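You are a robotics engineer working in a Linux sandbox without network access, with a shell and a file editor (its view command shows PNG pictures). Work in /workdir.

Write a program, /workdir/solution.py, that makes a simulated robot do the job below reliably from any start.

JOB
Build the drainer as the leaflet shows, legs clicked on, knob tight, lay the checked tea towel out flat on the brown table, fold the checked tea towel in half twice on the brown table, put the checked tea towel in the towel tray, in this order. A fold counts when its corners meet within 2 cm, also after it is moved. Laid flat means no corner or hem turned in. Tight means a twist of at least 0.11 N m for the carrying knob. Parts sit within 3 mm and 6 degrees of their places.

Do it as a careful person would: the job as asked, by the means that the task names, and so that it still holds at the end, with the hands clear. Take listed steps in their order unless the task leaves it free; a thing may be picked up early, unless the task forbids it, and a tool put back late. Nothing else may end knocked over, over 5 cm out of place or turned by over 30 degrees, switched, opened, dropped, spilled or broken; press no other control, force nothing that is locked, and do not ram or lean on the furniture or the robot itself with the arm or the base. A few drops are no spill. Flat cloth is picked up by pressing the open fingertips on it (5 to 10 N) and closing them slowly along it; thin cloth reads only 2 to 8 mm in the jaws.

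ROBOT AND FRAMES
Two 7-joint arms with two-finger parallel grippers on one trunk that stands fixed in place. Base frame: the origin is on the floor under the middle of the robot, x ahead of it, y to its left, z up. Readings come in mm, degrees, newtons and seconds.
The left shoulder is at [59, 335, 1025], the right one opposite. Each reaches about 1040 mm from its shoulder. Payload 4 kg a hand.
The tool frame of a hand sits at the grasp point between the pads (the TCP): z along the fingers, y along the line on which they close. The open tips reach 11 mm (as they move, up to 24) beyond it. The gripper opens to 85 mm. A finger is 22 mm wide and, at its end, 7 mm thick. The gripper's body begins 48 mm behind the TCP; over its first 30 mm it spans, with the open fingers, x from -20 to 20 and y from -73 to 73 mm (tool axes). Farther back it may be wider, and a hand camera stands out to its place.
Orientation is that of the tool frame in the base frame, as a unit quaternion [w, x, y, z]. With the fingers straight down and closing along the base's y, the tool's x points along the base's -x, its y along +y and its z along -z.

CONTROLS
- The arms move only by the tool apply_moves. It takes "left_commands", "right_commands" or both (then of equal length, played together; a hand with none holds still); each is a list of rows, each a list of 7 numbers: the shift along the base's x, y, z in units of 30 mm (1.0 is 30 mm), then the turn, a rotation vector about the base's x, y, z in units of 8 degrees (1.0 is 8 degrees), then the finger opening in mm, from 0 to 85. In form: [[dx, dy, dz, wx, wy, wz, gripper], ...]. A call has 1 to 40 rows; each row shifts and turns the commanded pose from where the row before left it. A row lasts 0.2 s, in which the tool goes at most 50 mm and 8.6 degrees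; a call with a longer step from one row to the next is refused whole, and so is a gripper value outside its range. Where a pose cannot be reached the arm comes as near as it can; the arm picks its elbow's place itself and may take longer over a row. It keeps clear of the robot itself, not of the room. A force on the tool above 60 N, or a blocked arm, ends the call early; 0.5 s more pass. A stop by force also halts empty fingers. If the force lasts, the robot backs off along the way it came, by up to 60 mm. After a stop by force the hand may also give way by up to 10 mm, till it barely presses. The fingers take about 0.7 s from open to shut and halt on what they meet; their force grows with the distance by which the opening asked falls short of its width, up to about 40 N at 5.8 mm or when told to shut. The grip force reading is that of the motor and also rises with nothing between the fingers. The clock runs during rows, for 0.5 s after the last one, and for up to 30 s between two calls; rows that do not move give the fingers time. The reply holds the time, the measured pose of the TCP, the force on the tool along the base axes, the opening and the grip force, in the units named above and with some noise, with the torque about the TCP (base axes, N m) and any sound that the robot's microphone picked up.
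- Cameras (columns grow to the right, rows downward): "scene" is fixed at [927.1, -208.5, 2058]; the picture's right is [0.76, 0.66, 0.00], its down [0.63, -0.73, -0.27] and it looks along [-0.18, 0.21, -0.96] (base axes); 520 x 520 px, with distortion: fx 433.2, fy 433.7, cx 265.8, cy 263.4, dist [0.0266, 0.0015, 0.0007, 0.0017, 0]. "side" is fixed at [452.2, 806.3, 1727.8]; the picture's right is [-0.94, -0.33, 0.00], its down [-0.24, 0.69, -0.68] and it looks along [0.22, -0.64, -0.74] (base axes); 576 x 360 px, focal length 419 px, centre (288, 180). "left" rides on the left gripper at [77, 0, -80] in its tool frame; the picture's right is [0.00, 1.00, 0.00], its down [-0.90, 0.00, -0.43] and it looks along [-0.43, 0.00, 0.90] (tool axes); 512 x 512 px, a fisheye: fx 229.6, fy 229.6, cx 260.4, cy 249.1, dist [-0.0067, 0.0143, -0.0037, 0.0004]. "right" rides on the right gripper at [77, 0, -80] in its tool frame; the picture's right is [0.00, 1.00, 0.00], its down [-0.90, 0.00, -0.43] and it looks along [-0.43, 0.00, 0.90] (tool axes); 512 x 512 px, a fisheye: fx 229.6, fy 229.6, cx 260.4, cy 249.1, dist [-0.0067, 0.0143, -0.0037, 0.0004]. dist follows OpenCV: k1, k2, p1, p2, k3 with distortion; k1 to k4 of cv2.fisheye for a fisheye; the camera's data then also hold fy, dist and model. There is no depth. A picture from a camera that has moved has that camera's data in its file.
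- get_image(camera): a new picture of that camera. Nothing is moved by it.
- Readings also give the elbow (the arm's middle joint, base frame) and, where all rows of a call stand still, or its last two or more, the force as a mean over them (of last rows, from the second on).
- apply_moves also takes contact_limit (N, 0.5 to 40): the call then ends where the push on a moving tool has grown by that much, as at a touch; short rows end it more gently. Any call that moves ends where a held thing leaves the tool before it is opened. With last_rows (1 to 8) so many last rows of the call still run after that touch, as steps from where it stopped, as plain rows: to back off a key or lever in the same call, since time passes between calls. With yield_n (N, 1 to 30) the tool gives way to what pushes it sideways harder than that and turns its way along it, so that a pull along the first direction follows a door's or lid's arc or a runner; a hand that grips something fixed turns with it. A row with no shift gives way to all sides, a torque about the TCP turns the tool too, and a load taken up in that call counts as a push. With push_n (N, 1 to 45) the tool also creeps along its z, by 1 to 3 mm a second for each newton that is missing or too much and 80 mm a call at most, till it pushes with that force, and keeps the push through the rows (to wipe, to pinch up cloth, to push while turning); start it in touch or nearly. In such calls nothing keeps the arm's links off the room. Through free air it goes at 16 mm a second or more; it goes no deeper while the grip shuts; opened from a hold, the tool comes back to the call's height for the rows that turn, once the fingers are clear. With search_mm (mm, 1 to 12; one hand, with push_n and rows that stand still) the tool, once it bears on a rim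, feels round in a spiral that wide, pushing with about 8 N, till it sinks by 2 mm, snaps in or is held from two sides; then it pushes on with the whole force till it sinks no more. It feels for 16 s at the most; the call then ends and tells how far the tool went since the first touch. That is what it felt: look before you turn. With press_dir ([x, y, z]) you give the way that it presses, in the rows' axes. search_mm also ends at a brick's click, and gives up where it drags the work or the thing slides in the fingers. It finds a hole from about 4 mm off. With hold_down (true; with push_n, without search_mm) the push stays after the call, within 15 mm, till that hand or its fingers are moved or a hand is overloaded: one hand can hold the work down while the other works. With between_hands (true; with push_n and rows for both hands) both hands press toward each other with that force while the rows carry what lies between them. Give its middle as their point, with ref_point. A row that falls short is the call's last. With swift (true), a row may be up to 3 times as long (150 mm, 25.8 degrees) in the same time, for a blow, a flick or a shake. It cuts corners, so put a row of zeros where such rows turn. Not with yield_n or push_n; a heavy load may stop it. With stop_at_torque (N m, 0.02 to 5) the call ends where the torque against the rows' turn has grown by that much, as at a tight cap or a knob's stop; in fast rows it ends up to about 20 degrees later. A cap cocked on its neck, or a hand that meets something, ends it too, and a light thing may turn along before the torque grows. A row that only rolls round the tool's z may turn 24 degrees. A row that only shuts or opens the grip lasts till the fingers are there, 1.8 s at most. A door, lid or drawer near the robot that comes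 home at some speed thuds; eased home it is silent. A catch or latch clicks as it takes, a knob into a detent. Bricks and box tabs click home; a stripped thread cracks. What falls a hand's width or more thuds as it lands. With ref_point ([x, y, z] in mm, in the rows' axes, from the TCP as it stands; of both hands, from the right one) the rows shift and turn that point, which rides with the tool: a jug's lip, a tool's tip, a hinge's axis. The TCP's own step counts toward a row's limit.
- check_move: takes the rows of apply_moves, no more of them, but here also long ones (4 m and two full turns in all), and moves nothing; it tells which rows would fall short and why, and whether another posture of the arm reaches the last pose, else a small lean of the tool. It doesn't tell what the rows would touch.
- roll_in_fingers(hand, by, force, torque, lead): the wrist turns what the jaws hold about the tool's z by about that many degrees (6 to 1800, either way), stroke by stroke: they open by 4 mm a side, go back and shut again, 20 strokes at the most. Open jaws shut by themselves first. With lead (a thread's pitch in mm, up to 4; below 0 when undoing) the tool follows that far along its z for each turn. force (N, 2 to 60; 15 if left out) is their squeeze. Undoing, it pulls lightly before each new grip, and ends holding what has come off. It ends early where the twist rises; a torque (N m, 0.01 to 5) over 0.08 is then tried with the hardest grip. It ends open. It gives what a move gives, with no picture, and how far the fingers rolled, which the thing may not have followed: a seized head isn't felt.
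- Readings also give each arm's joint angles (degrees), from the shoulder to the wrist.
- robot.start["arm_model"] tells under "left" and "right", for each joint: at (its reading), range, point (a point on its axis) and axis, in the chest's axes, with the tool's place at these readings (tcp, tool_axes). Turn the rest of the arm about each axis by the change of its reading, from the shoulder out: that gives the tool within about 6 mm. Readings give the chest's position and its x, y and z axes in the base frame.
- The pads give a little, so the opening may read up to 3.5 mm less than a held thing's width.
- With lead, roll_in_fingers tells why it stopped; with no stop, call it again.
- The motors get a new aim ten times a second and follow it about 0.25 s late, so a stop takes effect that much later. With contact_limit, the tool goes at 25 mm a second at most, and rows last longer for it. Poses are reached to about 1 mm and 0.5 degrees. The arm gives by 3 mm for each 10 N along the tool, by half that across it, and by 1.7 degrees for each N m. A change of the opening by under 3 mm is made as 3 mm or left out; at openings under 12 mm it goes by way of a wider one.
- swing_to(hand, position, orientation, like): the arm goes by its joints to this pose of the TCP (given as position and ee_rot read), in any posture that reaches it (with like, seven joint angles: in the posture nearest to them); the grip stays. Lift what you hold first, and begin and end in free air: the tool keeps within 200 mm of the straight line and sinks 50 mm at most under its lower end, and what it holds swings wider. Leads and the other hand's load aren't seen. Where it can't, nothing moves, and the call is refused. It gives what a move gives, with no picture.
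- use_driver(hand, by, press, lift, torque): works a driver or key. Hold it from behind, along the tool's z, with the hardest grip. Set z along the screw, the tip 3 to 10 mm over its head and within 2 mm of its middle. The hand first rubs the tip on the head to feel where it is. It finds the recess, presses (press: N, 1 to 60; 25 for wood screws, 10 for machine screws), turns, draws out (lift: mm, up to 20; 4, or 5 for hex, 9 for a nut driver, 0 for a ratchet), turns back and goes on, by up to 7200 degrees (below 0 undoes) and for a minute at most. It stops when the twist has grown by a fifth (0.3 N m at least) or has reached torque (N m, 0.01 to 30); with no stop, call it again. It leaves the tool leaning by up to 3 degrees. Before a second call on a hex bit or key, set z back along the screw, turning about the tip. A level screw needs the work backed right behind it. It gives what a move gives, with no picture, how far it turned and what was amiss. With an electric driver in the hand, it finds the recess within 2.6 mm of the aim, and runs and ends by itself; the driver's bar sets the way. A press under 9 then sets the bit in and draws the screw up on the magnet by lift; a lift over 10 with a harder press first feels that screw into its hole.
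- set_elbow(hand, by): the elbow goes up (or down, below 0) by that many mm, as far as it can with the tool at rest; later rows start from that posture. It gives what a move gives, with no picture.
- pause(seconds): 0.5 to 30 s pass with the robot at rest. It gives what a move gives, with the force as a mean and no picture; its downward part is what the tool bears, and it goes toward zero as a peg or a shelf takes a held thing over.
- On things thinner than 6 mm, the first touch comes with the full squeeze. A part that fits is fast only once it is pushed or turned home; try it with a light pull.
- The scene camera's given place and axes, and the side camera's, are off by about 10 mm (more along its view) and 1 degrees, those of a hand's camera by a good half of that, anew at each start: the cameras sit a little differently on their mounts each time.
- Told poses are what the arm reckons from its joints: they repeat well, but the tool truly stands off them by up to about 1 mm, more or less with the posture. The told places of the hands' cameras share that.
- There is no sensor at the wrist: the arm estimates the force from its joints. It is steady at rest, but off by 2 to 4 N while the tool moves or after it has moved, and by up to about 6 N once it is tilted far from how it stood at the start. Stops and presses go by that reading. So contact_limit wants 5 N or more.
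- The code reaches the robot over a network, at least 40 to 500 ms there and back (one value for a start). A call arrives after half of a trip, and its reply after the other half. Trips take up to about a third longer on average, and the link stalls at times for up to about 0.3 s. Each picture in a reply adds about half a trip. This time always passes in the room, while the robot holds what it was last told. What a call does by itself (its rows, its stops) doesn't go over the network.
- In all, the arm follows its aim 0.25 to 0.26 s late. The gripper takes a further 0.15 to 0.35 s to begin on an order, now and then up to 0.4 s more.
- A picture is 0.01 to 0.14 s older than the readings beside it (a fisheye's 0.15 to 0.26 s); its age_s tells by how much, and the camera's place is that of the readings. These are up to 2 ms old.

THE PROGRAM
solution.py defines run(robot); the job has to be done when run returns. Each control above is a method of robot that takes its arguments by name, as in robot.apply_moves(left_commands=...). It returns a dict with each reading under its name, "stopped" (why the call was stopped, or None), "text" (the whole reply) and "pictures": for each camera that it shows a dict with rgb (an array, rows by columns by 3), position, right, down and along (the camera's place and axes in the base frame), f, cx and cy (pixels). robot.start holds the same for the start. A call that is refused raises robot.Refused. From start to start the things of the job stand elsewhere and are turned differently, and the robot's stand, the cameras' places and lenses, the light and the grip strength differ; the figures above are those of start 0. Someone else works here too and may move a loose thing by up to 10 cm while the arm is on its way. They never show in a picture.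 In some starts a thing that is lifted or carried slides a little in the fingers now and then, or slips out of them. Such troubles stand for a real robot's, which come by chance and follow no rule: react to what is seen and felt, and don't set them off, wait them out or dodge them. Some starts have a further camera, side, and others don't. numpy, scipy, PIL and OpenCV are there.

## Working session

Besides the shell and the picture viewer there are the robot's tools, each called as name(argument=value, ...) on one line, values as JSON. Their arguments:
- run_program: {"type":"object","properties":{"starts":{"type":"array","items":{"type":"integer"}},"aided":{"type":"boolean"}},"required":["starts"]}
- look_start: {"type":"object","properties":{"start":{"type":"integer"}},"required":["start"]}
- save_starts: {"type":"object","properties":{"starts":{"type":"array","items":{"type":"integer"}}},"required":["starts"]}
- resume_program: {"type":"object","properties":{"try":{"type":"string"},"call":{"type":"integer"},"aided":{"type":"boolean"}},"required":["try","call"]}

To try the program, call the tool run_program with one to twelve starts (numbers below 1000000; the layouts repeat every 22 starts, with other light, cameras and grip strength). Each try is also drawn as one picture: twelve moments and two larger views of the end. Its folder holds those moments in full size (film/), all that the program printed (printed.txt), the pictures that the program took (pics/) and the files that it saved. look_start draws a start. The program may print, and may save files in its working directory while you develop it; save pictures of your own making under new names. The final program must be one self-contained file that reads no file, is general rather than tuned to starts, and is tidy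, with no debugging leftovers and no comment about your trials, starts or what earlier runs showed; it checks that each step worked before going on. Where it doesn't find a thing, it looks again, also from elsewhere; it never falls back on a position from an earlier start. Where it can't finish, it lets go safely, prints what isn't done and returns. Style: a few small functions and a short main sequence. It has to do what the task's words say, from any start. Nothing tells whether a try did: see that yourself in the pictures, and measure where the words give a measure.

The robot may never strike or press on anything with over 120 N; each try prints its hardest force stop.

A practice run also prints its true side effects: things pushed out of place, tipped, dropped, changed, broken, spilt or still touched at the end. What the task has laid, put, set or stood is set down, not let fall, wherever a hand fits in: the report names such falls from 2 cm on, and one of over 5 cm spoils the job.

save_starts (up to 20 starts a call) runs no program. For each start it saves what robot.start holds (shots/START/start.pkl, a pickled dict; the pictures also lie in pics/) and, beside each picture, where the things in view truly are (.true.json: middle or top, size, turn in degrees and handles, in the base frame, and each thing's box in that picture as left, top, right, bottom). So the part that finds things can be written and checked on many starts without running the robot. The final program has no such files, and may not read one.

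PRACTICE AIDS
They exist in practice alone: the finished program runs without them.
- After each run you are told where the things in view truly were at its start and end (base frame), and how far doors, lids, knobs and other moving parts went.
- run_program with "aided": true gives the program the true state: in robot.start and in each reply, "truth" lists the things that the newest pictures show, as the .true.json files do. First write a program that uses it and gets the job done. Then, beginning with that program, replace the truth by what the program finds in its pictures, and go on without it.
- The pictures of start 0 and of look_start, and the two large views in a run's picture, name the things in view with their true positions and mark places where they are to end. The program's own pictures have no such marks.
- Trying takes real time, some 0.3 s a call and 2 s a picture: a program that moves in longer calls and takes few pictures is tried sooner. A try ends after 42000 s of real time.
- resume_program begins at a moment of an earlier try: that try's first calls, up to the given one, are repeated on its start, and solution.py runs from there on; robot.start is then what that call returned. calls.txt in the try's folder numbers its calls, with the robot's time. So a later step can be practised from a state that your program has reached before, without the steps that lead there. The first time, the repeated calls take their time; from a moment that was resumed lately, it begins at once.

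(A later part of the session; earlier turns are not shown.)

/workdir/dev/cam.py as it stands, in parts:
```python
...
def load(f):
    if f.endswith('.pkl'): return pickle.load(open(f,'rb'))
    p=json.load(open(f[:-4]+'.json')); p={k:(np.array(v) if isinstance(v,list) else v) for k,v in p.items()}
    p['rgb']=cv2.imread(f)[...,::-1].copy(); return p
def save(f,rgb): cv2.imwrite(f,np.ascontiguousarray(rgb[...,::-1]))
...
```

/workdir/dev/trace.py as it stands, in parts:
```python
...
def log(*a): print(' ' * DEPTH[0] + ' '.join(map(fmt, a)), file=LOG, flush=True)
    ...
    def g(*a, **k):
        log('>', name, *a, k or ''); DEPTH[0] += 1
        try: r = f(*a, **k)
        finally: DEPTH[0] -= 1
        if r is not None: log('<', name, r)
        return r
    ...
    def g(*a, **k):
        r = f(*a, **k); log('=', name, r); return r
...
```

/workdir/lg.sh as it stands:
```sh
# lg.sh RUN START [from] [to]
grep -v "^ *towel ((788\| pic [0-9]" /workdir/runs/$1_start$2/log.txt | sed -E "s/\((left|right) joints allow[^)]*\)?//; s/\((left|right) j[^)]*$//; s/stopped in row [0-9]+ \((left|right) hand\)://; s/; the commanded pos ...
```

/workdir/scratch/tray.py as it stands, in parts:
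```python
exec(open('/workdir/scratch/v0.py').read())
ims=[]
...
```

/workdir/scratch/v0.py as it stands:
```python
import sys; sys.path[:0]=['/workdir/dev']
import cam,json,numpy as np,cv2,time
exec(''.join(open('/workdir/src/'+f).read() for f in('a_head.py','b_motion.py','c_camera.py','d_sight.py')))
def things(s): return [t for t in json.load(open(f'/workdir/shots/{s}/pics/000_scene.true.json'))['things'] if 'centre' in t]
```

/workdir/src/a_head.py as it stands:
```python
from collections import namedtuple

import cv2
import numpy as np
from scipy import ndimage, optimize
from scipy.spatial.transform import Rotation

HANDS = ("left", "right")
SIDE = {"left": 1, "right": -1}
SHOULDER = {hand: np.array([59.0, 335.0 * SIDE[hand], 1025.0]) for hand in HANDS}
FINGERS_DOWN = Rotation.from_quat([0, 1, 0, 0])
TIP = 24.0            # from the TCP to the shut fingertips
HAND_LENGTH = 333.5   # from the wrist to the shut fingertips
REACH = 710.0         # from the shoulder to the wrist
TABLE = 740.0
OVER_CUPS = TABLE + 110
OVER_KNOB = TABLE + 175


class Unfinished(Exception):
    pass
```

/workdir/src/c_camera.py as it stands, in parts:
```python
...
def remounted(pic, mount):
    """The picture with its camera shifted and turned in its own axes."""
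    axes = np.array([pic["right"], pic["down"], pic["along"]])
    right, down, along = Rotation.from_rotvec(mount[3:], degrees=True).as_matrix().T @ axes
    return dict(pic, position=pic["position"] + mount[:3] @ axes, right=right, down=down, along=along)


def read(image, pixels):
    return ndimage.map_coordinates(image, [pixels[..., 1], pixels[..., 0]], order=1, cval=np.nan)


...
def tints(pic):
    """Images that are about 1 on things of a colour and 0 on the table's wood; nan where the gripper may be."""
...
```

```bash
cd /workdir; cat > scratch/v1.py <<'E'
exec(open('/workdir/scratch/v0.py').read())
import glob,re
def mount_of(run,s):
    m=re.findall(r'= fit_mount \(\[([^\]]*)\]',open(f'/workdir/runs/{run}_start{s}/log.txt').read()); return [np.array(eval(x)) for x in m]
def pic_of(run,s,call):
    f=glob.glob(f'/workdir/runs/{run}_start{s}/pics/{call:03d}_*.png')[0]; p=cam.load(f); m=mount_of(run,s)
    k=0 if 'left' in f else 1
    if len(m)>k: p=remounted(p,m[k])
    p.update(tints(p)); return p
def grey(f): return np.repeat(np.uint8(np.clip(np.nan_to_num(f),0,1)*255)[...,None],3,2)
def truth_of(run,s,call):
    n=re.search(r'#%d pic (\d+)'%call,open(f'/workdir/runs/{run}_start{s}/log.txt').read()).group(1); return json.load(open(f'/workdir/runs/{run}_start{s}/truth{int(n):03d}.json'))
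def calls(run,s): return [int(x) for x in re.findall(r'#(\d+) pic',open(f'/workdir/runs/{run}_start{s}/log.txt').read())]
E
cat > scratch/a.py <<'E'
exec(open('/workdir/scratch/v1.py').read())
o=[]
for s,c,t in((102,124,'pale'),(107,147,'pale'),(110,124,'pale'),(104,160,'yellow')):
    p=pic_of('020',s,c); o.append(np.vstack([p['rgb'][30:300,70:450],grey(p[t])[30:300,70:450]]))
cam.save('/workdir/v/m.png',np.hstack(o))
E
ls runs/020_start102/pics | sed -n '9,16p' | tr '\n' ' '; python3 scratch/a.py; grep -h "left the tool" runs/020_*/log.txt | wc -l; grep -c "left the tool" runs/020_*/log.txt | tr '\n' ' '
```

```text
005_left.json 005_left.png 008_left.json 008_left.png 012_left.json 012_left.png 015_left.json 015_left.png 1
runs/020_start100/log.txt:0 runs/020_start101/log.txt:1 runs/020_start102/log.txt:0 runs/020_start103/log.txt:0 runs/020_start104/log.txt:0 runs/020_start105/log.txt:0 runs/020_start106/log.txt:0 runs/020_start107/log.txt:0 runs/020_start108/log.txt:0 runs/020_start109/log.txt:0 runs/020_start110/log.txt:0 runs/020_start111/log.txt:0 Traceback (most recent call last):
  File "/workdir/scratch/a.py", line 4, in <module>
    p=pic_of('020',s,c); o.append(np.vstack([p['rgb'][30:300,70:450],grey(p[t])[30:300,70:450]]))
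  File "<string>", line 6, in pic_of
IndexError: list index out of range
```

```bash
cd /workdir; python3 - <<'E'
s=open('scratch/v1.py').read()
s=s.replace("f=glob.glob(f'/workdir/runs/{run}_start{s}/pics/{call:03d}_*.png')[0];","f=sorted(x for x in glob.glob(f'/workdir/runs/{run}_start{s}/pics/*.png') if '/000_' not in x)[calls(run,s).index(call)];")
open('scratch/v1.py','w').write(s)
E
ls runs/020_start102/pics/*.png | wc -l; grep -c " pic " runs/020_start102/log.txt;  ls runs/020_start103/pics/*.png | wc -l; grep -c " pic " runs/020_start103/log.txt; python3 scratch/a.py
```

```text
43
39
90
86
```

View /workdir/v/m.png

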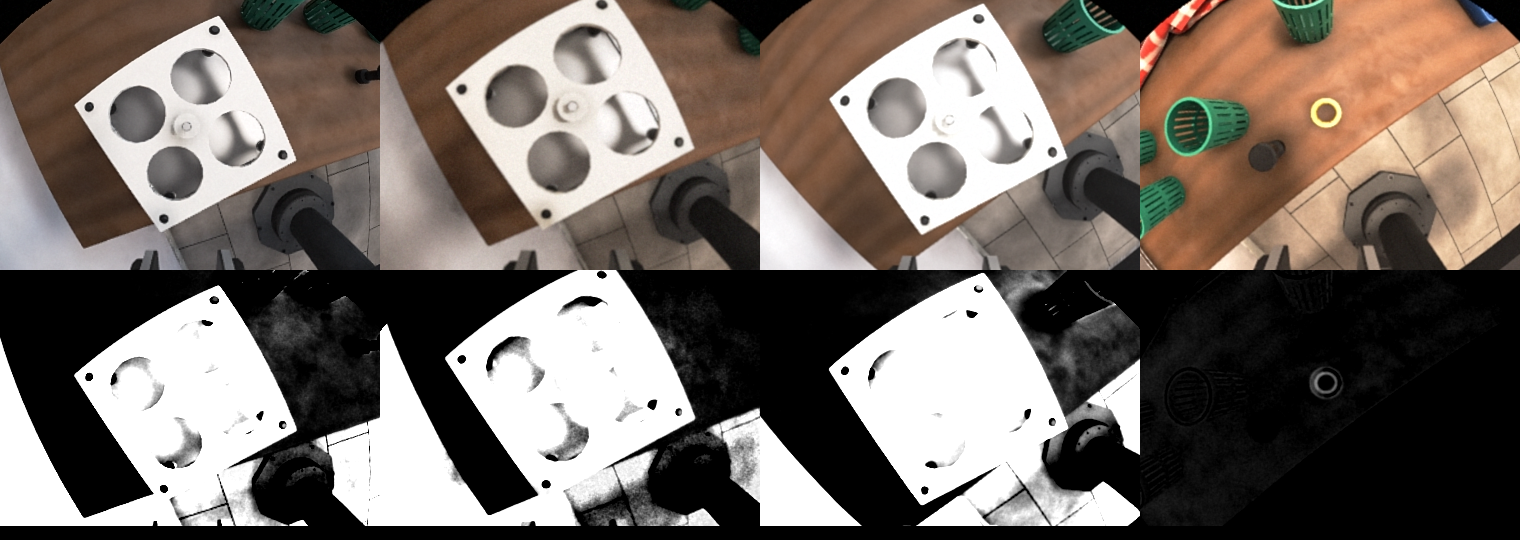

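```bash
cd /workdir; cat > scratch/st.py <<'E'
import re,sys,glob,json,numpy as np,collections
run=sys.argv[1]; errs=collections.defaultdict(list)
for d in sorted(glob.glob(f'/workdir/runs/{run}_start*')):
    L=open(d+'/log.txt').read().split('\n'); out=[]; T=[]
    for i,l in enumerate(L):
        s=l.strip()
        m=re.match(r'#\d+ pic (\d+)',s)
        if m: T=json.load(open(d+'/truth%03d.json'%int(m.group(1))))
        if s.startswith('> put_on'): out.append('|'+s.split()[2][0].upper())
        elif s.startswith('> put_plate_on'): out.append('|P')
        elif s.startswith('> set_aside'): out.append('aside')
        elif s.startswith('> height_at'): out.append('h')
        elif s.startswith('= lower'): out.append('%.0f'%float(s.split()[2]))
        elif 'search_mm' in s:
            w=re.search(r'hand\): (.{12})',s); g=re.search(r'touch: \[([^\]]*)',s); out.append('S(%s%s%s)'%('' if w and 'sank' in w.group(1) else w and w.group(1), ','.join('%.0f'%float(x) for x in g.group(1).split(',')) if g else '','!' if 'snap' in s else ''))
        elif 'push_n' in s: out.append('p'+'!'*('snap' in s))
        elif 'fingers rolled' in s: out.append('r'+re.search(r'rolled: (\d+)',s).group(1))
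        elif 'left the tool' in s: out.append('DROP')
        elif 'heard' in s: out.append(re.search(r'heard: (\w+)',s).group(1))
        elif 'reach' in s or 'force on' in s: out.append('STOP')
        m=re.match(r'< (find_part|locate) \(?\[([^\]]*)',s)
        if m:
            p=np.array(eval(m.group(2))); C=[t for t in T if 'centre' in t and (m.group(1)=='find_part' or t['name'] in('drainer base','hole plate'))]
            if C:
                t=min(C,key=lambda t:np.linalg.norm(np.array(t['centre'][:2])-p[:2])); errs[t['name']].append(p[:2]-t['centre'][:2])
    print(d[-3:],' '.join(out))
for k,v in errs.items(): v=np.array(v); print(k,len(v),'mean',v.mean(0).round(1),'sd',v.std(0).round(1),'max',np.abs(v).max(0).round(1))
E
python3 scratch/st.py 020; grep -h "fit_mount" runs/020_*/log.txt | sed 's/ *= fit_mount//' | tr '\n' ' '
```

```text
100 |L 11 S(-1,0,-11!) |L 9 S(-0,0,-10!) |L aside -0 9 S(None-4,-8,-0) p! |L 10 S(-1,1,-11!) |P 1 |R aside 0 0 |K -0 p r880 r720 r553 h 0 |C 2 |C aside -0 2 |C 3 |C aside 1 2
101 |L 1 p! |L 2 p! |L 1 p! |L aside 2 2 p! |P 2 |R aside 1 1 |K -0 p r870 r720 r553 h -1 |C 2 |C 2 |C aside 1 2 |C aside DROP -9
102 |L 9 S(-1,0,-10!) |L 1 p! |L 9 S(-0,-0,-10!) |L 2 p! |P 0
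103 |L 1 p! |L 2 p! |L 9 S(-0,-1,-11!) |L 2 p! |P 1 |R 1 |K aside -0 0 p r880 r720 r553 h 0 |C aside 0 2 |C 2 |C aside -0 2 |C aside -0 2
104 |L 10 S(-0,1,-10!) |L 10 S(-1,0,-11!) |L 1 p! |L 2 p! |P 1 |R
105 |L 9 S(-0,0,-10!) |L 1 p! |L 10 S(-1,-0,-11!) |L 10 S(-1,1,-11!) |P 1 |R 1 |K -0 p r870 r720 r553 h 0 |C 2 |C 8 S(None-4,-2,0) 8 S(None-3,4,0) 10 S(None-3,-0,0) aside 8 2 |C aside 0 2 |C aside 1 2
106 |L 10 S(-1,0,-35!) |L 1 p! |L 9 S(-1,-0,-34!) |L aside 0 1 p! |P 1 |R aside -1 0 |K 1 p r870 r720 r553 h 0 |C aside -0 2 |C 3 |C 2 |C aside 1 1
107 |L 9 S(-0,-0,-11!) |L 1 p! |L 10 S(-0,-1,-11!) |L aside -0 10 S(None-5,-3,-0) p! |P 1
108 |L 1 p! |L 1 p! |L 10 S(None-4,-8,-0) p! |L 10 S(None-2,-5,-0) p! |P 0
109 |L 10 S(-1,0,-11!) |L 2 p! |L 1 p! |L aside -0 1 p! |P 1
110 |L 10 S(-0,1,-10!) |L 10 S(-0,1,-10!) |L 10 S(-1,0,-11!) |L 1 p! |P 1
111 |L 11 S(-1,0,-10!) |L 1 p! |L 9 S(-0,-1,-10!) |L aside -4 2 p! |P 1 |R aside 1 -0 |K -0 p r870 r900 r374 h -0 |C aside 4 3 |C 2 |C 2 |C aside 0 2
drainer base 112 mean [  3.4 -35.6] sd [ 15.6 162.9] max [ 79.9 814. ]
drainer leg 54 mean [-0.1  0.1] sd [0.8 1. ] max [2.  2.2]
hole plate 22 mean [ 0.1 -0.2] sd [0.8 1.1] max [1.7 1.6]
marker ring 10 mean [0.1 0.4] sd [0.9 1.6] max [1.9 3.9]
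carrying knob 7 mean [-0.   0.4] sd [0.7 1.3] max [1.4 1.9]
cutlery cup 43 mean [0.3 0.8] sd [0.8 1.4] max [2.  3.1]
 ([-0.3,-3.0,13.6,0.2,0.6,0.0],0.93)  ([3.2,-4.4,2.3,-0.8,-0.5,0.0],0.68)  ([-2.4,-2.3,-14.8,0.1,0.4,0.1],0.99)  ([1.7,-0.0,-19.0,0.2,0.1,0.6],0.98)  ([-5.9,-5.8,1.2,0.1,-0.4,0.3],0.97)  ([-1.9,5.2,-1.5,-0.2,-0.6,0.5],0.68)  ([3.3,4.8,6.1,0.1,0.1,-0.1],0.92)  ([7.0,2.6,-1.7,-0.8,0.3,0.5],0.95)  ([0.6,-2.2,-2.3,-0.2,0.4,0.2],0.68)  ([4.0,0.5,14.5,0.1,0.2,-0.0],0.91)  ([-3.1,1.7,4.6,-0.3,0.8,-0.0],0.65)  ([-1.0,1.9,12.7,-0.6,-0.2,0.6],0.91)  ([-4.9,0.4,0.2,-0.5,0.5,0.5],0.96)  ([-1.1,1.5,-2.3,-0.1,-0.2,0.7],0.97)  ([0.7,-1.9,0.8,-0.0,-0.5,0.5],0.96)  ([6.2,-1.7,3.3,0.3,-0.1,-0.2],0.94)  ([1.3,-5.0,9.6,-0.1,-0.1,-0.9],0.61) 
```

```bash
cd /workdir; cat > scratch/inhand.py <<'E'
import re,sys,glob,json,numpy as np
run=sys.argv[1]; G={'drainer leg':36-33,'carrying knob':47-33,'cutlery cup':78-49,'marker ring':1-4.5}
for d in sorted(glob.glob(f'/workdir/runs/{run}_start*')):
    out=[]; first=None; tcp=None
    for l in open(d+'/log.txt'):
        s=l.strip(); m=re.match(r'#\d+ \d+s l \[([^\]]*)\] w (\S+)',s)
        if m: tcp=np.array(eval(m.group(1)))
        m=re.match(r'#(\d+) pic (\d+)',s)
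        if m:
            T=[t for t in json.load(open(d+'/truth%03d.json'%int(m.group(2)))) if 'centre' in t]
            for t in T:
                c=np.array(t['centre'])
                if t['name'] in G and c[2]>875 and np.linalg.norm(c[:2]-tcp[:2])<25:
                    e=c+[0,0,G[t['name']]+24]-tcp
                    if np.abs(e).max()>2.5 or t['tilt']>1: out.append('#%s %s %s tilt %s'%(m.group(1),t['name'].split()[1],e.round().tolist(),t['tilt']))
    print(d[-3:],out)
E
python3 scratch/inhand.py 020; sh lg.sh 020 105 | grep -m3 search_mm -A0 | tail -1 | cut -c1-300;  grep -h search_mm runs/020_start108/log.txt | head -1 | cut -c1-500; grep -h "rolled" runs/020_start111/log.txt | cut -c1-330; python3 -c "
import json
print([t for t in json.load(open('runs/020_start101/truth070.json')) if 'cup' in t['name']][-1])"
```

```text
100 []
101 []
102 []
103 []
104 []
105 ['#216 cup [-0.0, 1.0, -7.0] tilt 0', '#223 cup [2.0, -0.0, -8.0] tilt 1', '#226 cup [1.0, -1.0, -8.0] tilt 1']
106 []
107 []
108 []
109 []
110 []
111 []
  #94 136s l [538.6,291.2,815.8] w 15.60 F [-1.1,-0.9,0.5] {push_n:45,search_mm:4}  it sank and bears again, or is held from two sides
  #77 116s l [554.2,491.1,817.0] w 15.70 F [2.7,2.3,8.8] {push_n:45,search_mm:4}  (left joints allow a turn about the tool's z of: [160.0, -280.0],the left tool went since the first touch: [-4.0, -8.2, -0.4])
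 #200 365s l [620.7,393.7,908.1] w 41.00 F [-0.4,-1.2,-0.9] {hand:left,by:1440,force:20,torque:0.18,lead:1.25}  (fingers rolled: 870.0,strokes: 6)
 #201 437s l [621.4,394.3,912.5] w 41.30 F [-0.3,-0.6,-2.2] {hand:left,by:1440,force:20,torque:0.18,lead:1.25}  (fingers rolled: 900.0,strokes: 6)
 #202 487s l [621.6,393.7,911.3] w 41.30 F [0.1,-0.7,-2.1] {hand:left,by:1440,force:20,torque:0.18,lead:1.25} the twist at the wrist rose to the torque asked for (fingers rolled: 374.0,strokes: 5)
{'name': 'cutlery cup', 'centre': [621.0, 152.0, 766.0], 'size': [52.0, 52.0, 98.0], 'yaw': 168.0, 'tilt': 90, 'foot_top_z': [731.0, 801.0]}
```

```bash
cd /workdir && ls && cat mk.sh && cat src/a_head.py src/b_motion.py src/c_camera.py
```

```text
__pycache__
dev
lg.sh
mk.sh
pics
runs
scratch
shots
solution.py
src
start0
t.py
tmp_m.py
v
cd /workdir; cat src/[a-y]_*.py "$@" > solution.py; python3 -m py_compile solution.py && wc -l solution.py
from collections import namedtuple

import cv2
import numpy as np
from scipy import ndimage, optimize
from scipy.spatial.transform import Rotation

HANDS = ("left", "right")
SIDE = {"left": 1, "right": -1}
SHOULDER = {hand: np.array([59.0, 335.0 * SIDE[hand], 1025.0]) for hand in HANDS}
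FINGERS_DOWN = Rotation.from_quat([0, 1, 0, 0])
TIP = 24.0            # from the TCP to the shut fingertips
HAND_LENGTH = 333.5   # from the wrist to the shut fingertips
REACH = 710.0         # from the shoulder to the wrist
TABLE = 740.0
OVER_CUPS = TABLE + 110
OVER_KNOB = TABLE + 175


class Unfinished(Exception):
    pass


# ---------------------------------------------------------------- motion
# A pose holds the place of the shut fingertips, the hand's yaw, and its lean:
# a level vector that points where the fingers point, as long as the angle.

def unit(degrees):
    return np.array([np.cos(np.radians(degrees)), np.sin(np.radians(degrees))])


def bearing(v):
    return np.degrees(np.arctan2(v[1], v[0]))


def wrap(degrees, period=360.0):
    return (degrees + period / 2) % period - period / 2


def leaning(lean):
    return Rotation.from_rotvec([lean[1], -lean[0], 0], degrees=True)


def turn_of(pose):
    return leaning(pose[4:6]) * Rotation.from_euler("z", pose[3], degrees=True) * FINGERS_DOWN


def tip_loss(width):
    """How much shorter the fingers are at this opening."""
    return np.interp(width, [16, 34, 52, 85], [0, 1, 3.7, 13])


def shifted(pose, x=0.0, y=0.0, z=0.0):
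    return pose + np.array([x, y, z, 0, 0, 0])


def raised(pose, z):
    return shifted(pose, z=max(0.0, z - pose[2]))


def reach_needed(hand, pose):
    return np.linalg.norm(pose[:3] - turn_of(pose).apply([0, 0, HAND_LENGTH]) - SHOULDER[hand])


def pose_of(hand, xy, z, heading=0.0, lean=(0.0, 0.0), towards=None):
    """A pose with the camera on the side of `heading`, leaning on `towards` until it is in reach."""
    pose = np.array([xy[0], xy[1], z, heading + 180 * SIDE[hand], *lean], float)
    way = unit(bearing(pose[:2] - SHOULDER[hand][:2]) if towards is None else towards)
    while reach_needed(hand, pose) > REACH and np.linalg.norm(pose[4:]) < 80:
        pose[4:] += way
    return pose


class Arms:
    """Plays paths of poses on the two arms and keeps the newest readings."""

    def __init__(self, robot):
        self.robot = robot
        self.opening = {h: float(np.clip(robot.start[h + "_width"], 0, 85)) for h in HANDS}
        self.aim = {h: np.zeros(6) for h in HANDS}
        self.mount = {h: np.zeros(6) for h in HANDS}
        for hand in HANDS:
            forearm = np.array(robot.start[hand + "_position"][:2]) - robot.start[hand + "_elbow"][:2]
            self.aim[hand][3] = bearing(forearm) + SIDE[hand] * (180 - robot.start[hand + "_joint angles"][6])
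        self.take(robot.start)

    def pose(self, hand):
        w, x, y, z = self.reply[hand + "_ee_rot"]
        turn = Rotation.from_quat([x, y, z, w])
        along = turn.apply([0, 0, 1])
        lean = unit(bearing(along)) * np.degrees(np.arccos(np.clip(-along[2], -1, 1)))
        yaw = bearing((leaning(lean).inv() * turn).apply([-1, 0, 0]))
        yaw = self.aim[hand][3] + wrap(yaw - self.aim[hand][3])
        return np.array([*(self.reply[hand + "_position"] + TIP * along), yaw, *lean])

    def width(self, hand):
        return self.reply[hand + "_width"]

    def force(self, hand):
        return np.array(self.reply[hand + "_contact_force"])

    def heard(self, sound):
        return any(line.startswith("heard") and sound in line for line in self.reply["text"].splitlines())

    def take(self, reply, exact=False):
        """Note a reply. After a plain move the aim is only nudged towards the noisy reading."""
        self.reply = reply
        for hand in HANDS:
            error = self.pose(hand) - self.aim[hand]
            self.aim[hand] += error * (0.3 if exact and np.abs(error).max() < 2.5 else 1.0)

    def row(self, hand, pose, opening):
        before, after = turn_of(self.aim[hand]), turn_of(pose)
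        shift = pose[:3] - self.aim[hand][:3] - after.apply([0, 0, TIP]) + before.apply([0, 0, TIP])
        turn = (after * before.inv()).as_rotvec(degrees=True)
        self.aim[hand], self.opening[hand] = np.array(pose, float), opening
        return [*map(float, shift / 30), *map(float, turn / 8), float(opening)]

    def play(self, tracks, **options):
        """Play one pose and opening per row for each hand; False if that was cut short."""
        for first in range(0, len(next(iter(tracks.values()))), 40):
            yaws = {hand: self.aim[hand][3] for hand in tracks}
            commands = {hand + "_commands": [self.row(hand, *step) for step in track[first:first + 40]]
                        for hand, track in tracks.items()}
            reply = self.robot.apply_moves(**commands, **options)
            for hand in tracks if reply["stopped"] else ():
                self.aim[hand][3] = (self.aim[hand][3] + yaws[hand]) / 2
            self.take(reply, exact=not reply["stopped"] and "push_n" not in options)
            if reply["stopped"]:
                return False
        return True

    def move(self, paths, opening=None, step=45.0, turn=8.0, **options):
        """Move each hand in `paths` through its poses, the hands keeping pace with each other."""
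        paths = {h: [self.aim[h], *np.atleast_2d(p)] for h, p in paths.items()}
        tracks = {h: [] for h in paths}
        for k in range(1, len(next(iter(paths.values())))):
            spans = [p[k] - p[k - 1] for p in paths.values()]
            rows = max(max(np.linalg.norm(s[:3]) / step, np.linalg.norm(s[3:]) / turn) for s in spans)
            shares = np.linspace(0, 1, max(1, int(np.ceil(rows))) + 1)[1:]
            for (hand, path), span in zip(paths.items(), spans):
                width = self.opening[hand] if opening is None else opening
                tracks[hand] += [(path[k - 1] + s * span, width) for s in shares]
        return self.play(tracks, **options)

    def fingers(self, hands, openings, **options):
        """Stand still while the fingers go through these openings, one per row."""
        return self.play({h: [(self.aim[h].copy(), w) for w in openings] for h in hands}, **options)

    def picture(self, hand):
        self.robot.pause(seconds=0.5)
        pic = remounted(self.robot.get_image(camera=hand)["pictures"][hand], self.mount[hand])
        return dict(pic, **tints(pic))


# ---------------------------------------------------------------- cameras

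def project(pic, points):
    """Pixels (column, row) of points in the base frame, in a hand's fisheye picture."""
    local = (np.asarray(points, float) - pic["position"]) @ np.array([pic["right"], pic["down"], pic["along"]]).T
    radius = np.linalg.norm(local[..., :2], axis=-1, keepdims=True) + 1e-9
    angle = np.arctan2(radius, local[..., 2:])
    scale = angle * np.polyval([*pic["dist"][::-1], 1], angle ** 2) / radius
    return local[..., :2] * scale * [pic["f"], pic["fy"]] + [pic["cx"], pic["cy"]]


def remounted(pic, mount):
    """The picture with its camera shifted and turned in its own axes."""
    axes = np.array([pic["right"], pic["down"], pic["along"]])
    right, down, along = Rotation.from_rotvec(mount[3:], degrees=True).as_matrix().T @ axes
    return dict(pic, position=pic["position"] + mount[:3] @ axes, right=right, down=down, along=along)


def read(image, pixels):
    return ndimage.map_coordinates(image, [pixels[..., 1], pixels[..., 0]], order=1, cval=np.nan)


def sample(pic, image, points):
    return read(image, project(pic, points))


def grid(low, high, z, grain):
    x, y = np.meshgrid(np.arange(low[0], high[0], grain), np.arange(low[1], high[1], grain), indexing="ij")
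    return np.stack([x, y, np.full(x.shape, float(z))], -1)


def disc(radius):
    return cv2.getStructuringElement(cv2.MORPH_ELLIPSE, (2 * int(radius) + 1,) * 2)


def tints(pic):
    """Images that are about 1 on things of a colour and 0 on the table's wood; nan where the gripper may be."""
    rgb = cv2.GaussianBlur(pic["rgb"].astype(np.float32), (0, 0), 0.5) + 4
    warm, yellow = np.moveaxis(np.log(rgb[..., :2] / rgb[..., 1:]), -1, 0)
    wood = (abs(warm - 0.35) < 0.17) & (abs(yellow - 0.27) < 0.15) & (rgb[..., 0] > 60)
    r, g, b = np.moveaxis(rgb / np.median(rgb[wood], axis=0), -1, 0)
    green = np.clip(np.log(g / r) * 2 - 0.9, 0, 1) * (b < 1.35 * g)
    no_cup = 1 - cv2.dilate(cv2.morphologyEx(green, cv2.MORPH_CLOSE, disc(4)), disc(1))
    images = {"green": green, "light": (b - 1) / 1.5, "yellow": (g - b) / 0.9, "blue": np.log(b / g) / 0.75,
              "pale": np.clip(np.log(b / r) / 0.35, 0, 1) * np.clip(2 * b - 2, 0, 1) * (1 - green),
              "dark": np.clip(0.6 - 0.92 * r + 0.32 * b + 0.9 * np.log(b / r), 0, 1) * no_cup}
    rows, columns = np.indices(r.shape) - np.reshape([pic["cy"], pic["cx"]], (2, 1, 1))
    hidden = (np.hypot(rows, columns) > 1.08 * pic["f"]) | (rows > 0.16 * pic["f"])
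    return {name: np.where(hidden, np.nan, image) for name, image in images.items()}
```

```bash
cd /workdir && cat src/d_sight.py
```

```text
# ---------------------------------------------------------------- outlines
# A thing's place is laid out like a hand's pose. An outline takes the eye's
# position in the thing's frame and gives short directed pieces of its edge.

def stance(place):
    return (leaning(place[4:6]) * Rotation.from_euler("z", place[3], degrees=True)).as_matrix()


def placed(place, points):
    return place[:3] + np.asarray(points, float) @ stance(place).T


def pieces(line):
    return np.stack([line[:-1], line[1:]], 1)


def rectangle(size):
    """The top edges of a slab, but for those whose side face is in view."""
    def outline(eye):
        found = []
        for k in range(4):
            out, half, length = unit(90 * k), size[k % 2] / 2, size[1 - k % 2] / 2 - 6
            if eye[:2] @ out < half - 3:
                line = out * half + np.outer(np.linspace(-length, length, 21), unit(90 * k + 90))
                found.append(pieces(np.c_[line, np.zeros(21)]))
        return np.concatenate(found)
    return outline


def round_thing(bottom, top, bottom_radius, top_radius):
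    def outline(eye):
        away = bearing(-eye)
        overhang = (top_radius - bottom_radius) * (eye[2] - top) / (top - bottom)
        graze = np.degrees(np.arccos(-min(1, (top_radius + overhang) / (np.linalg.norm(eye[:2]) + 1e-9))))
        far = np.c_[top_radius * unit(away + np.linspace(-graze, graze, 15)).T, np.full(15, top)]
        near = np.c_[bottom_radius * unit(away + np.linspace(graze, 360 - graze, 6)).T, np.full(6, bottom)]
        sides = [np.linspace(far[-1], near[0], 7), near, np.linspace(near[-1], far[0], 7)]
        return np.concatenate([pieces(line) for line in [far, *sides[:3 * int(graze < 140)]]])
    return outline


def across(pic, edge):
    """The middle and the outward direction, in the picture, of each piece of an edge."""
    ends = project(pic, edge)
    along = ends[..., 1, :] - ends[..., 0, :]
    return ends.mean(-2), along[..., ::-1] * [-1, 1] / (np.linalg.norm(along, axis=-1, keepdims=True) + 1e-9)


def find_edge(pic, image, edge, reach):
    """Where `image` falls most steeply within `reach` pixels of each piece; no direction where it doesn't."""
    middle, outward = across(pic, edge)
    steps = np.arange(-reach - 3, reach + 3.1, 0.25)
    profile = read(image, middle[:, None] + steps[:, None] * outward[:, None])
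    fall = -ndimage.gaussian_filter1d(np.nan_to_num(profile), 3.2, axis=1, order=1)[:, 12:-12]
    seen = np.isfinite(profile).all(1) & (fall.max(1) > 0.012)
    return middle + steps[12 + fall.argmax(1), None] * outward, outward * seen[:, None]


def sighting(pic, thing, place, reach):
    """The pieces of a thing's outline, where the picture has them and which way they face."""
    edge = thing.outline((pic["position"] - place[:3]) @ stance(place))
    return edge, *find_edge(pic, pic[thing.tint], placed(place, edge), reach)


def misses(pic, place, edge, target, outward, bloom):
    return ((project(pic, placed(place, edge)).mean(1) - target) * outward).sum(1) + bloom * outward.any(1)


def fit(pic, thing, place, free, reaches):
    """Adjust the `free` numbers of a place to a picture; also gives the share of the outline that agrees."""
    place, change = np.array(place, float), np.eye(6)[free]
    for reach in reaches:
        seen = sighting(pic, thing, place, reach)
        result = optimize.least_squares(
            lambda x: np.r_[misses(pic, place + x[1:] @ change, *seen, x[0]), 1.5 * x[0], 0.03 * x[1:]],
            np.zeros(len(free) + 1), loss="cauchy", f_scale=max(0.7, reach / 4))
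        place += result.x[1:] @ change
    agreed = seen[2].any(1) & (np.abs(result.fun[:len(seen[0])]) < 1.2)
    return place, agreed.sum() / max(1, len(agreed))


def fit_mount(pics, thing, place):
    """How a camera sits on its hand, from several pictures of one thing; also gives the share that agrees."""
    x, change = np.zeros(10), np.eye(6)[[0, 1, 3]]
    for reach in (14, 9, 5, 3, 2):
        seen = [sighting(remounted(pic, x[:6]), thing, place + x[6:9] @ change, reach) for pic in pics]

        def all_misses(x):
            found = [misses(remounted(p, x[:6]), place + x[6:9] @ change, *s, x[9]) for p, s in zip(pics, seen)]
            return np.concatenate([*found, x[:6] * [0.04, 0.04, 0.04, 0.4, 0.4, 0.4], x[9:]])

        result = optimize.least_squares(all_misses, x, loss="soft_l1", f_scale=reach / 6)
        x = result.x
    return x[:6], np.mean(np.concatenate([s[2].any(1) for s in seen]) & (np.abs(result.fun[:-7]) < 1.2))


# ---------------------------------------------------------------- things

Part = namedtuple("Part", "name tint outline radius height grip contrast")
Slab = namedtuple("Slab", "name tint outline size top mask solid")
LEG = Part("leg", "dark", round_thing(0, 56, 8, 8), 8, 66, 36, 0.3)
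KNOB = Part("knob", "dark", round_thing(50, 66, 14, 14), 14, 66, 47, 0.42)
RING = Part("ring", "yellow", round_thing(0, 9, 17, 17), 17, 9, 1, 0.45)
CUP = Part("cup", "green", round_thing(0, 98, 23.3, 26), 26, 98, 78, 0.45)
BASE = Slab("base", "light", rectangle((164, 164)), (164, 164), TABLE + 16, "pale", (0.8, 1.1))
PLATE = Slab("plate", "light", rectangle((160, 160)), (160, 160), TABLE + 6, "pale", (0.45, 0.8))
SEATED_PLATE = PLATE._replace(top=TABLE + 78, solid=(0.4, 1.1))
TRAY = Slab("tray", "blue", rectangle((310, 240)), (310, 240), TABLE + 30, "blue", (0.0, 1.1))


def contrast(pic, part, spot):
    middle, outward = across(pic, spot + part.outline(pic["position"] - spot))
    gap = 1.6 + part.radius / 16
    steps = np.clip(read(pic[part.tint], middle + np.array([-gap, gap])[:, None, None] * outward), 0, 1)
    return np.nansum(steps[0] - steps[1]) / max(np.isfinite(steps).all(0).sum(), 0.8 * len(middle))


def standing(pic):
    """The parts that a picture shows standing on the table, each with its place."""
    found, claimed = [], np.zeros(pic["dark"].shape, np.uint8)
    for part in (CUP, KNOB, LEG, RING):
        spots = grid((505, -300), (885, 575), TABLE, 1.5 + part.radius / 8).reshape(-1, 3)
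        spots = spots[np.linalg.norm(spots[:, :2] - pic["position"][:2], axis=1) < 270]
        rim = np.c_[0.8 * part.radius * unit(np.arange(0, 360, 60)).T, np.full(6, 0.9 * part.height)]
        near = ndimage.maximum_filter(np.nan_to_num(pic[part.tint]), 4)
        spots = spots[np.sum(sample(pic, near, spots[:, None] + rim) > 0.45, axis=1) > 4]
        for score, *spot in sorted(((contrast(pic, part, spot), *spot) for spot in spots), reverse=True):
            if score > part.contrast and not sample(pic, claimed, spot + rim.mean(0)[None])[0]:
                found.append((part, fit(pic, part, [*spot, 0, 0, 0], [0, 1], (3, 2))[0]))
                hull = cv2.convexHull(np.int32(project(pic, spot + np.r_[rim * [1.5, 1.5, 1.1], rim * [1, 1, 0]])))
                cv2.fillConvexPoly(claimed, hull, 1)
    return found


def lying(pic, slab):
    """The rough place of a rectangular thing in a picture, or None."""
    points = grid((490, -600), (925, 580), slab.top, 2)
    labels, count = ndimage.label(cv2.morphologyEx(np.uint8(sample(pic, pic[slab.mask], points) > 0.5),
                                                   cv2.MORPH_OPEN, disc(1)))
    for label in 1 + np.flatnonzero(np.bincount(labels.ravel())[1:] > 1500):
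        patch = points[labels == label, :2]
        middle, sides, yaw = cv2.minAreaRect(patch.astype(np.float32))
        if sides[0] < sides[1]:
            sides, yaw = sides[::-1], yaw + 90
        if np.allclose(sides, slab.size, rtol=0.11) and slab.solid[0] < 4 * len(patch) / np.prod(sides) < slab.solid[1]:
            return np.array([*middle, slab.top, wrap(yaw, 90 if slab.size[0] == slab.size[1] else 180), 0, 0])
    return None
```

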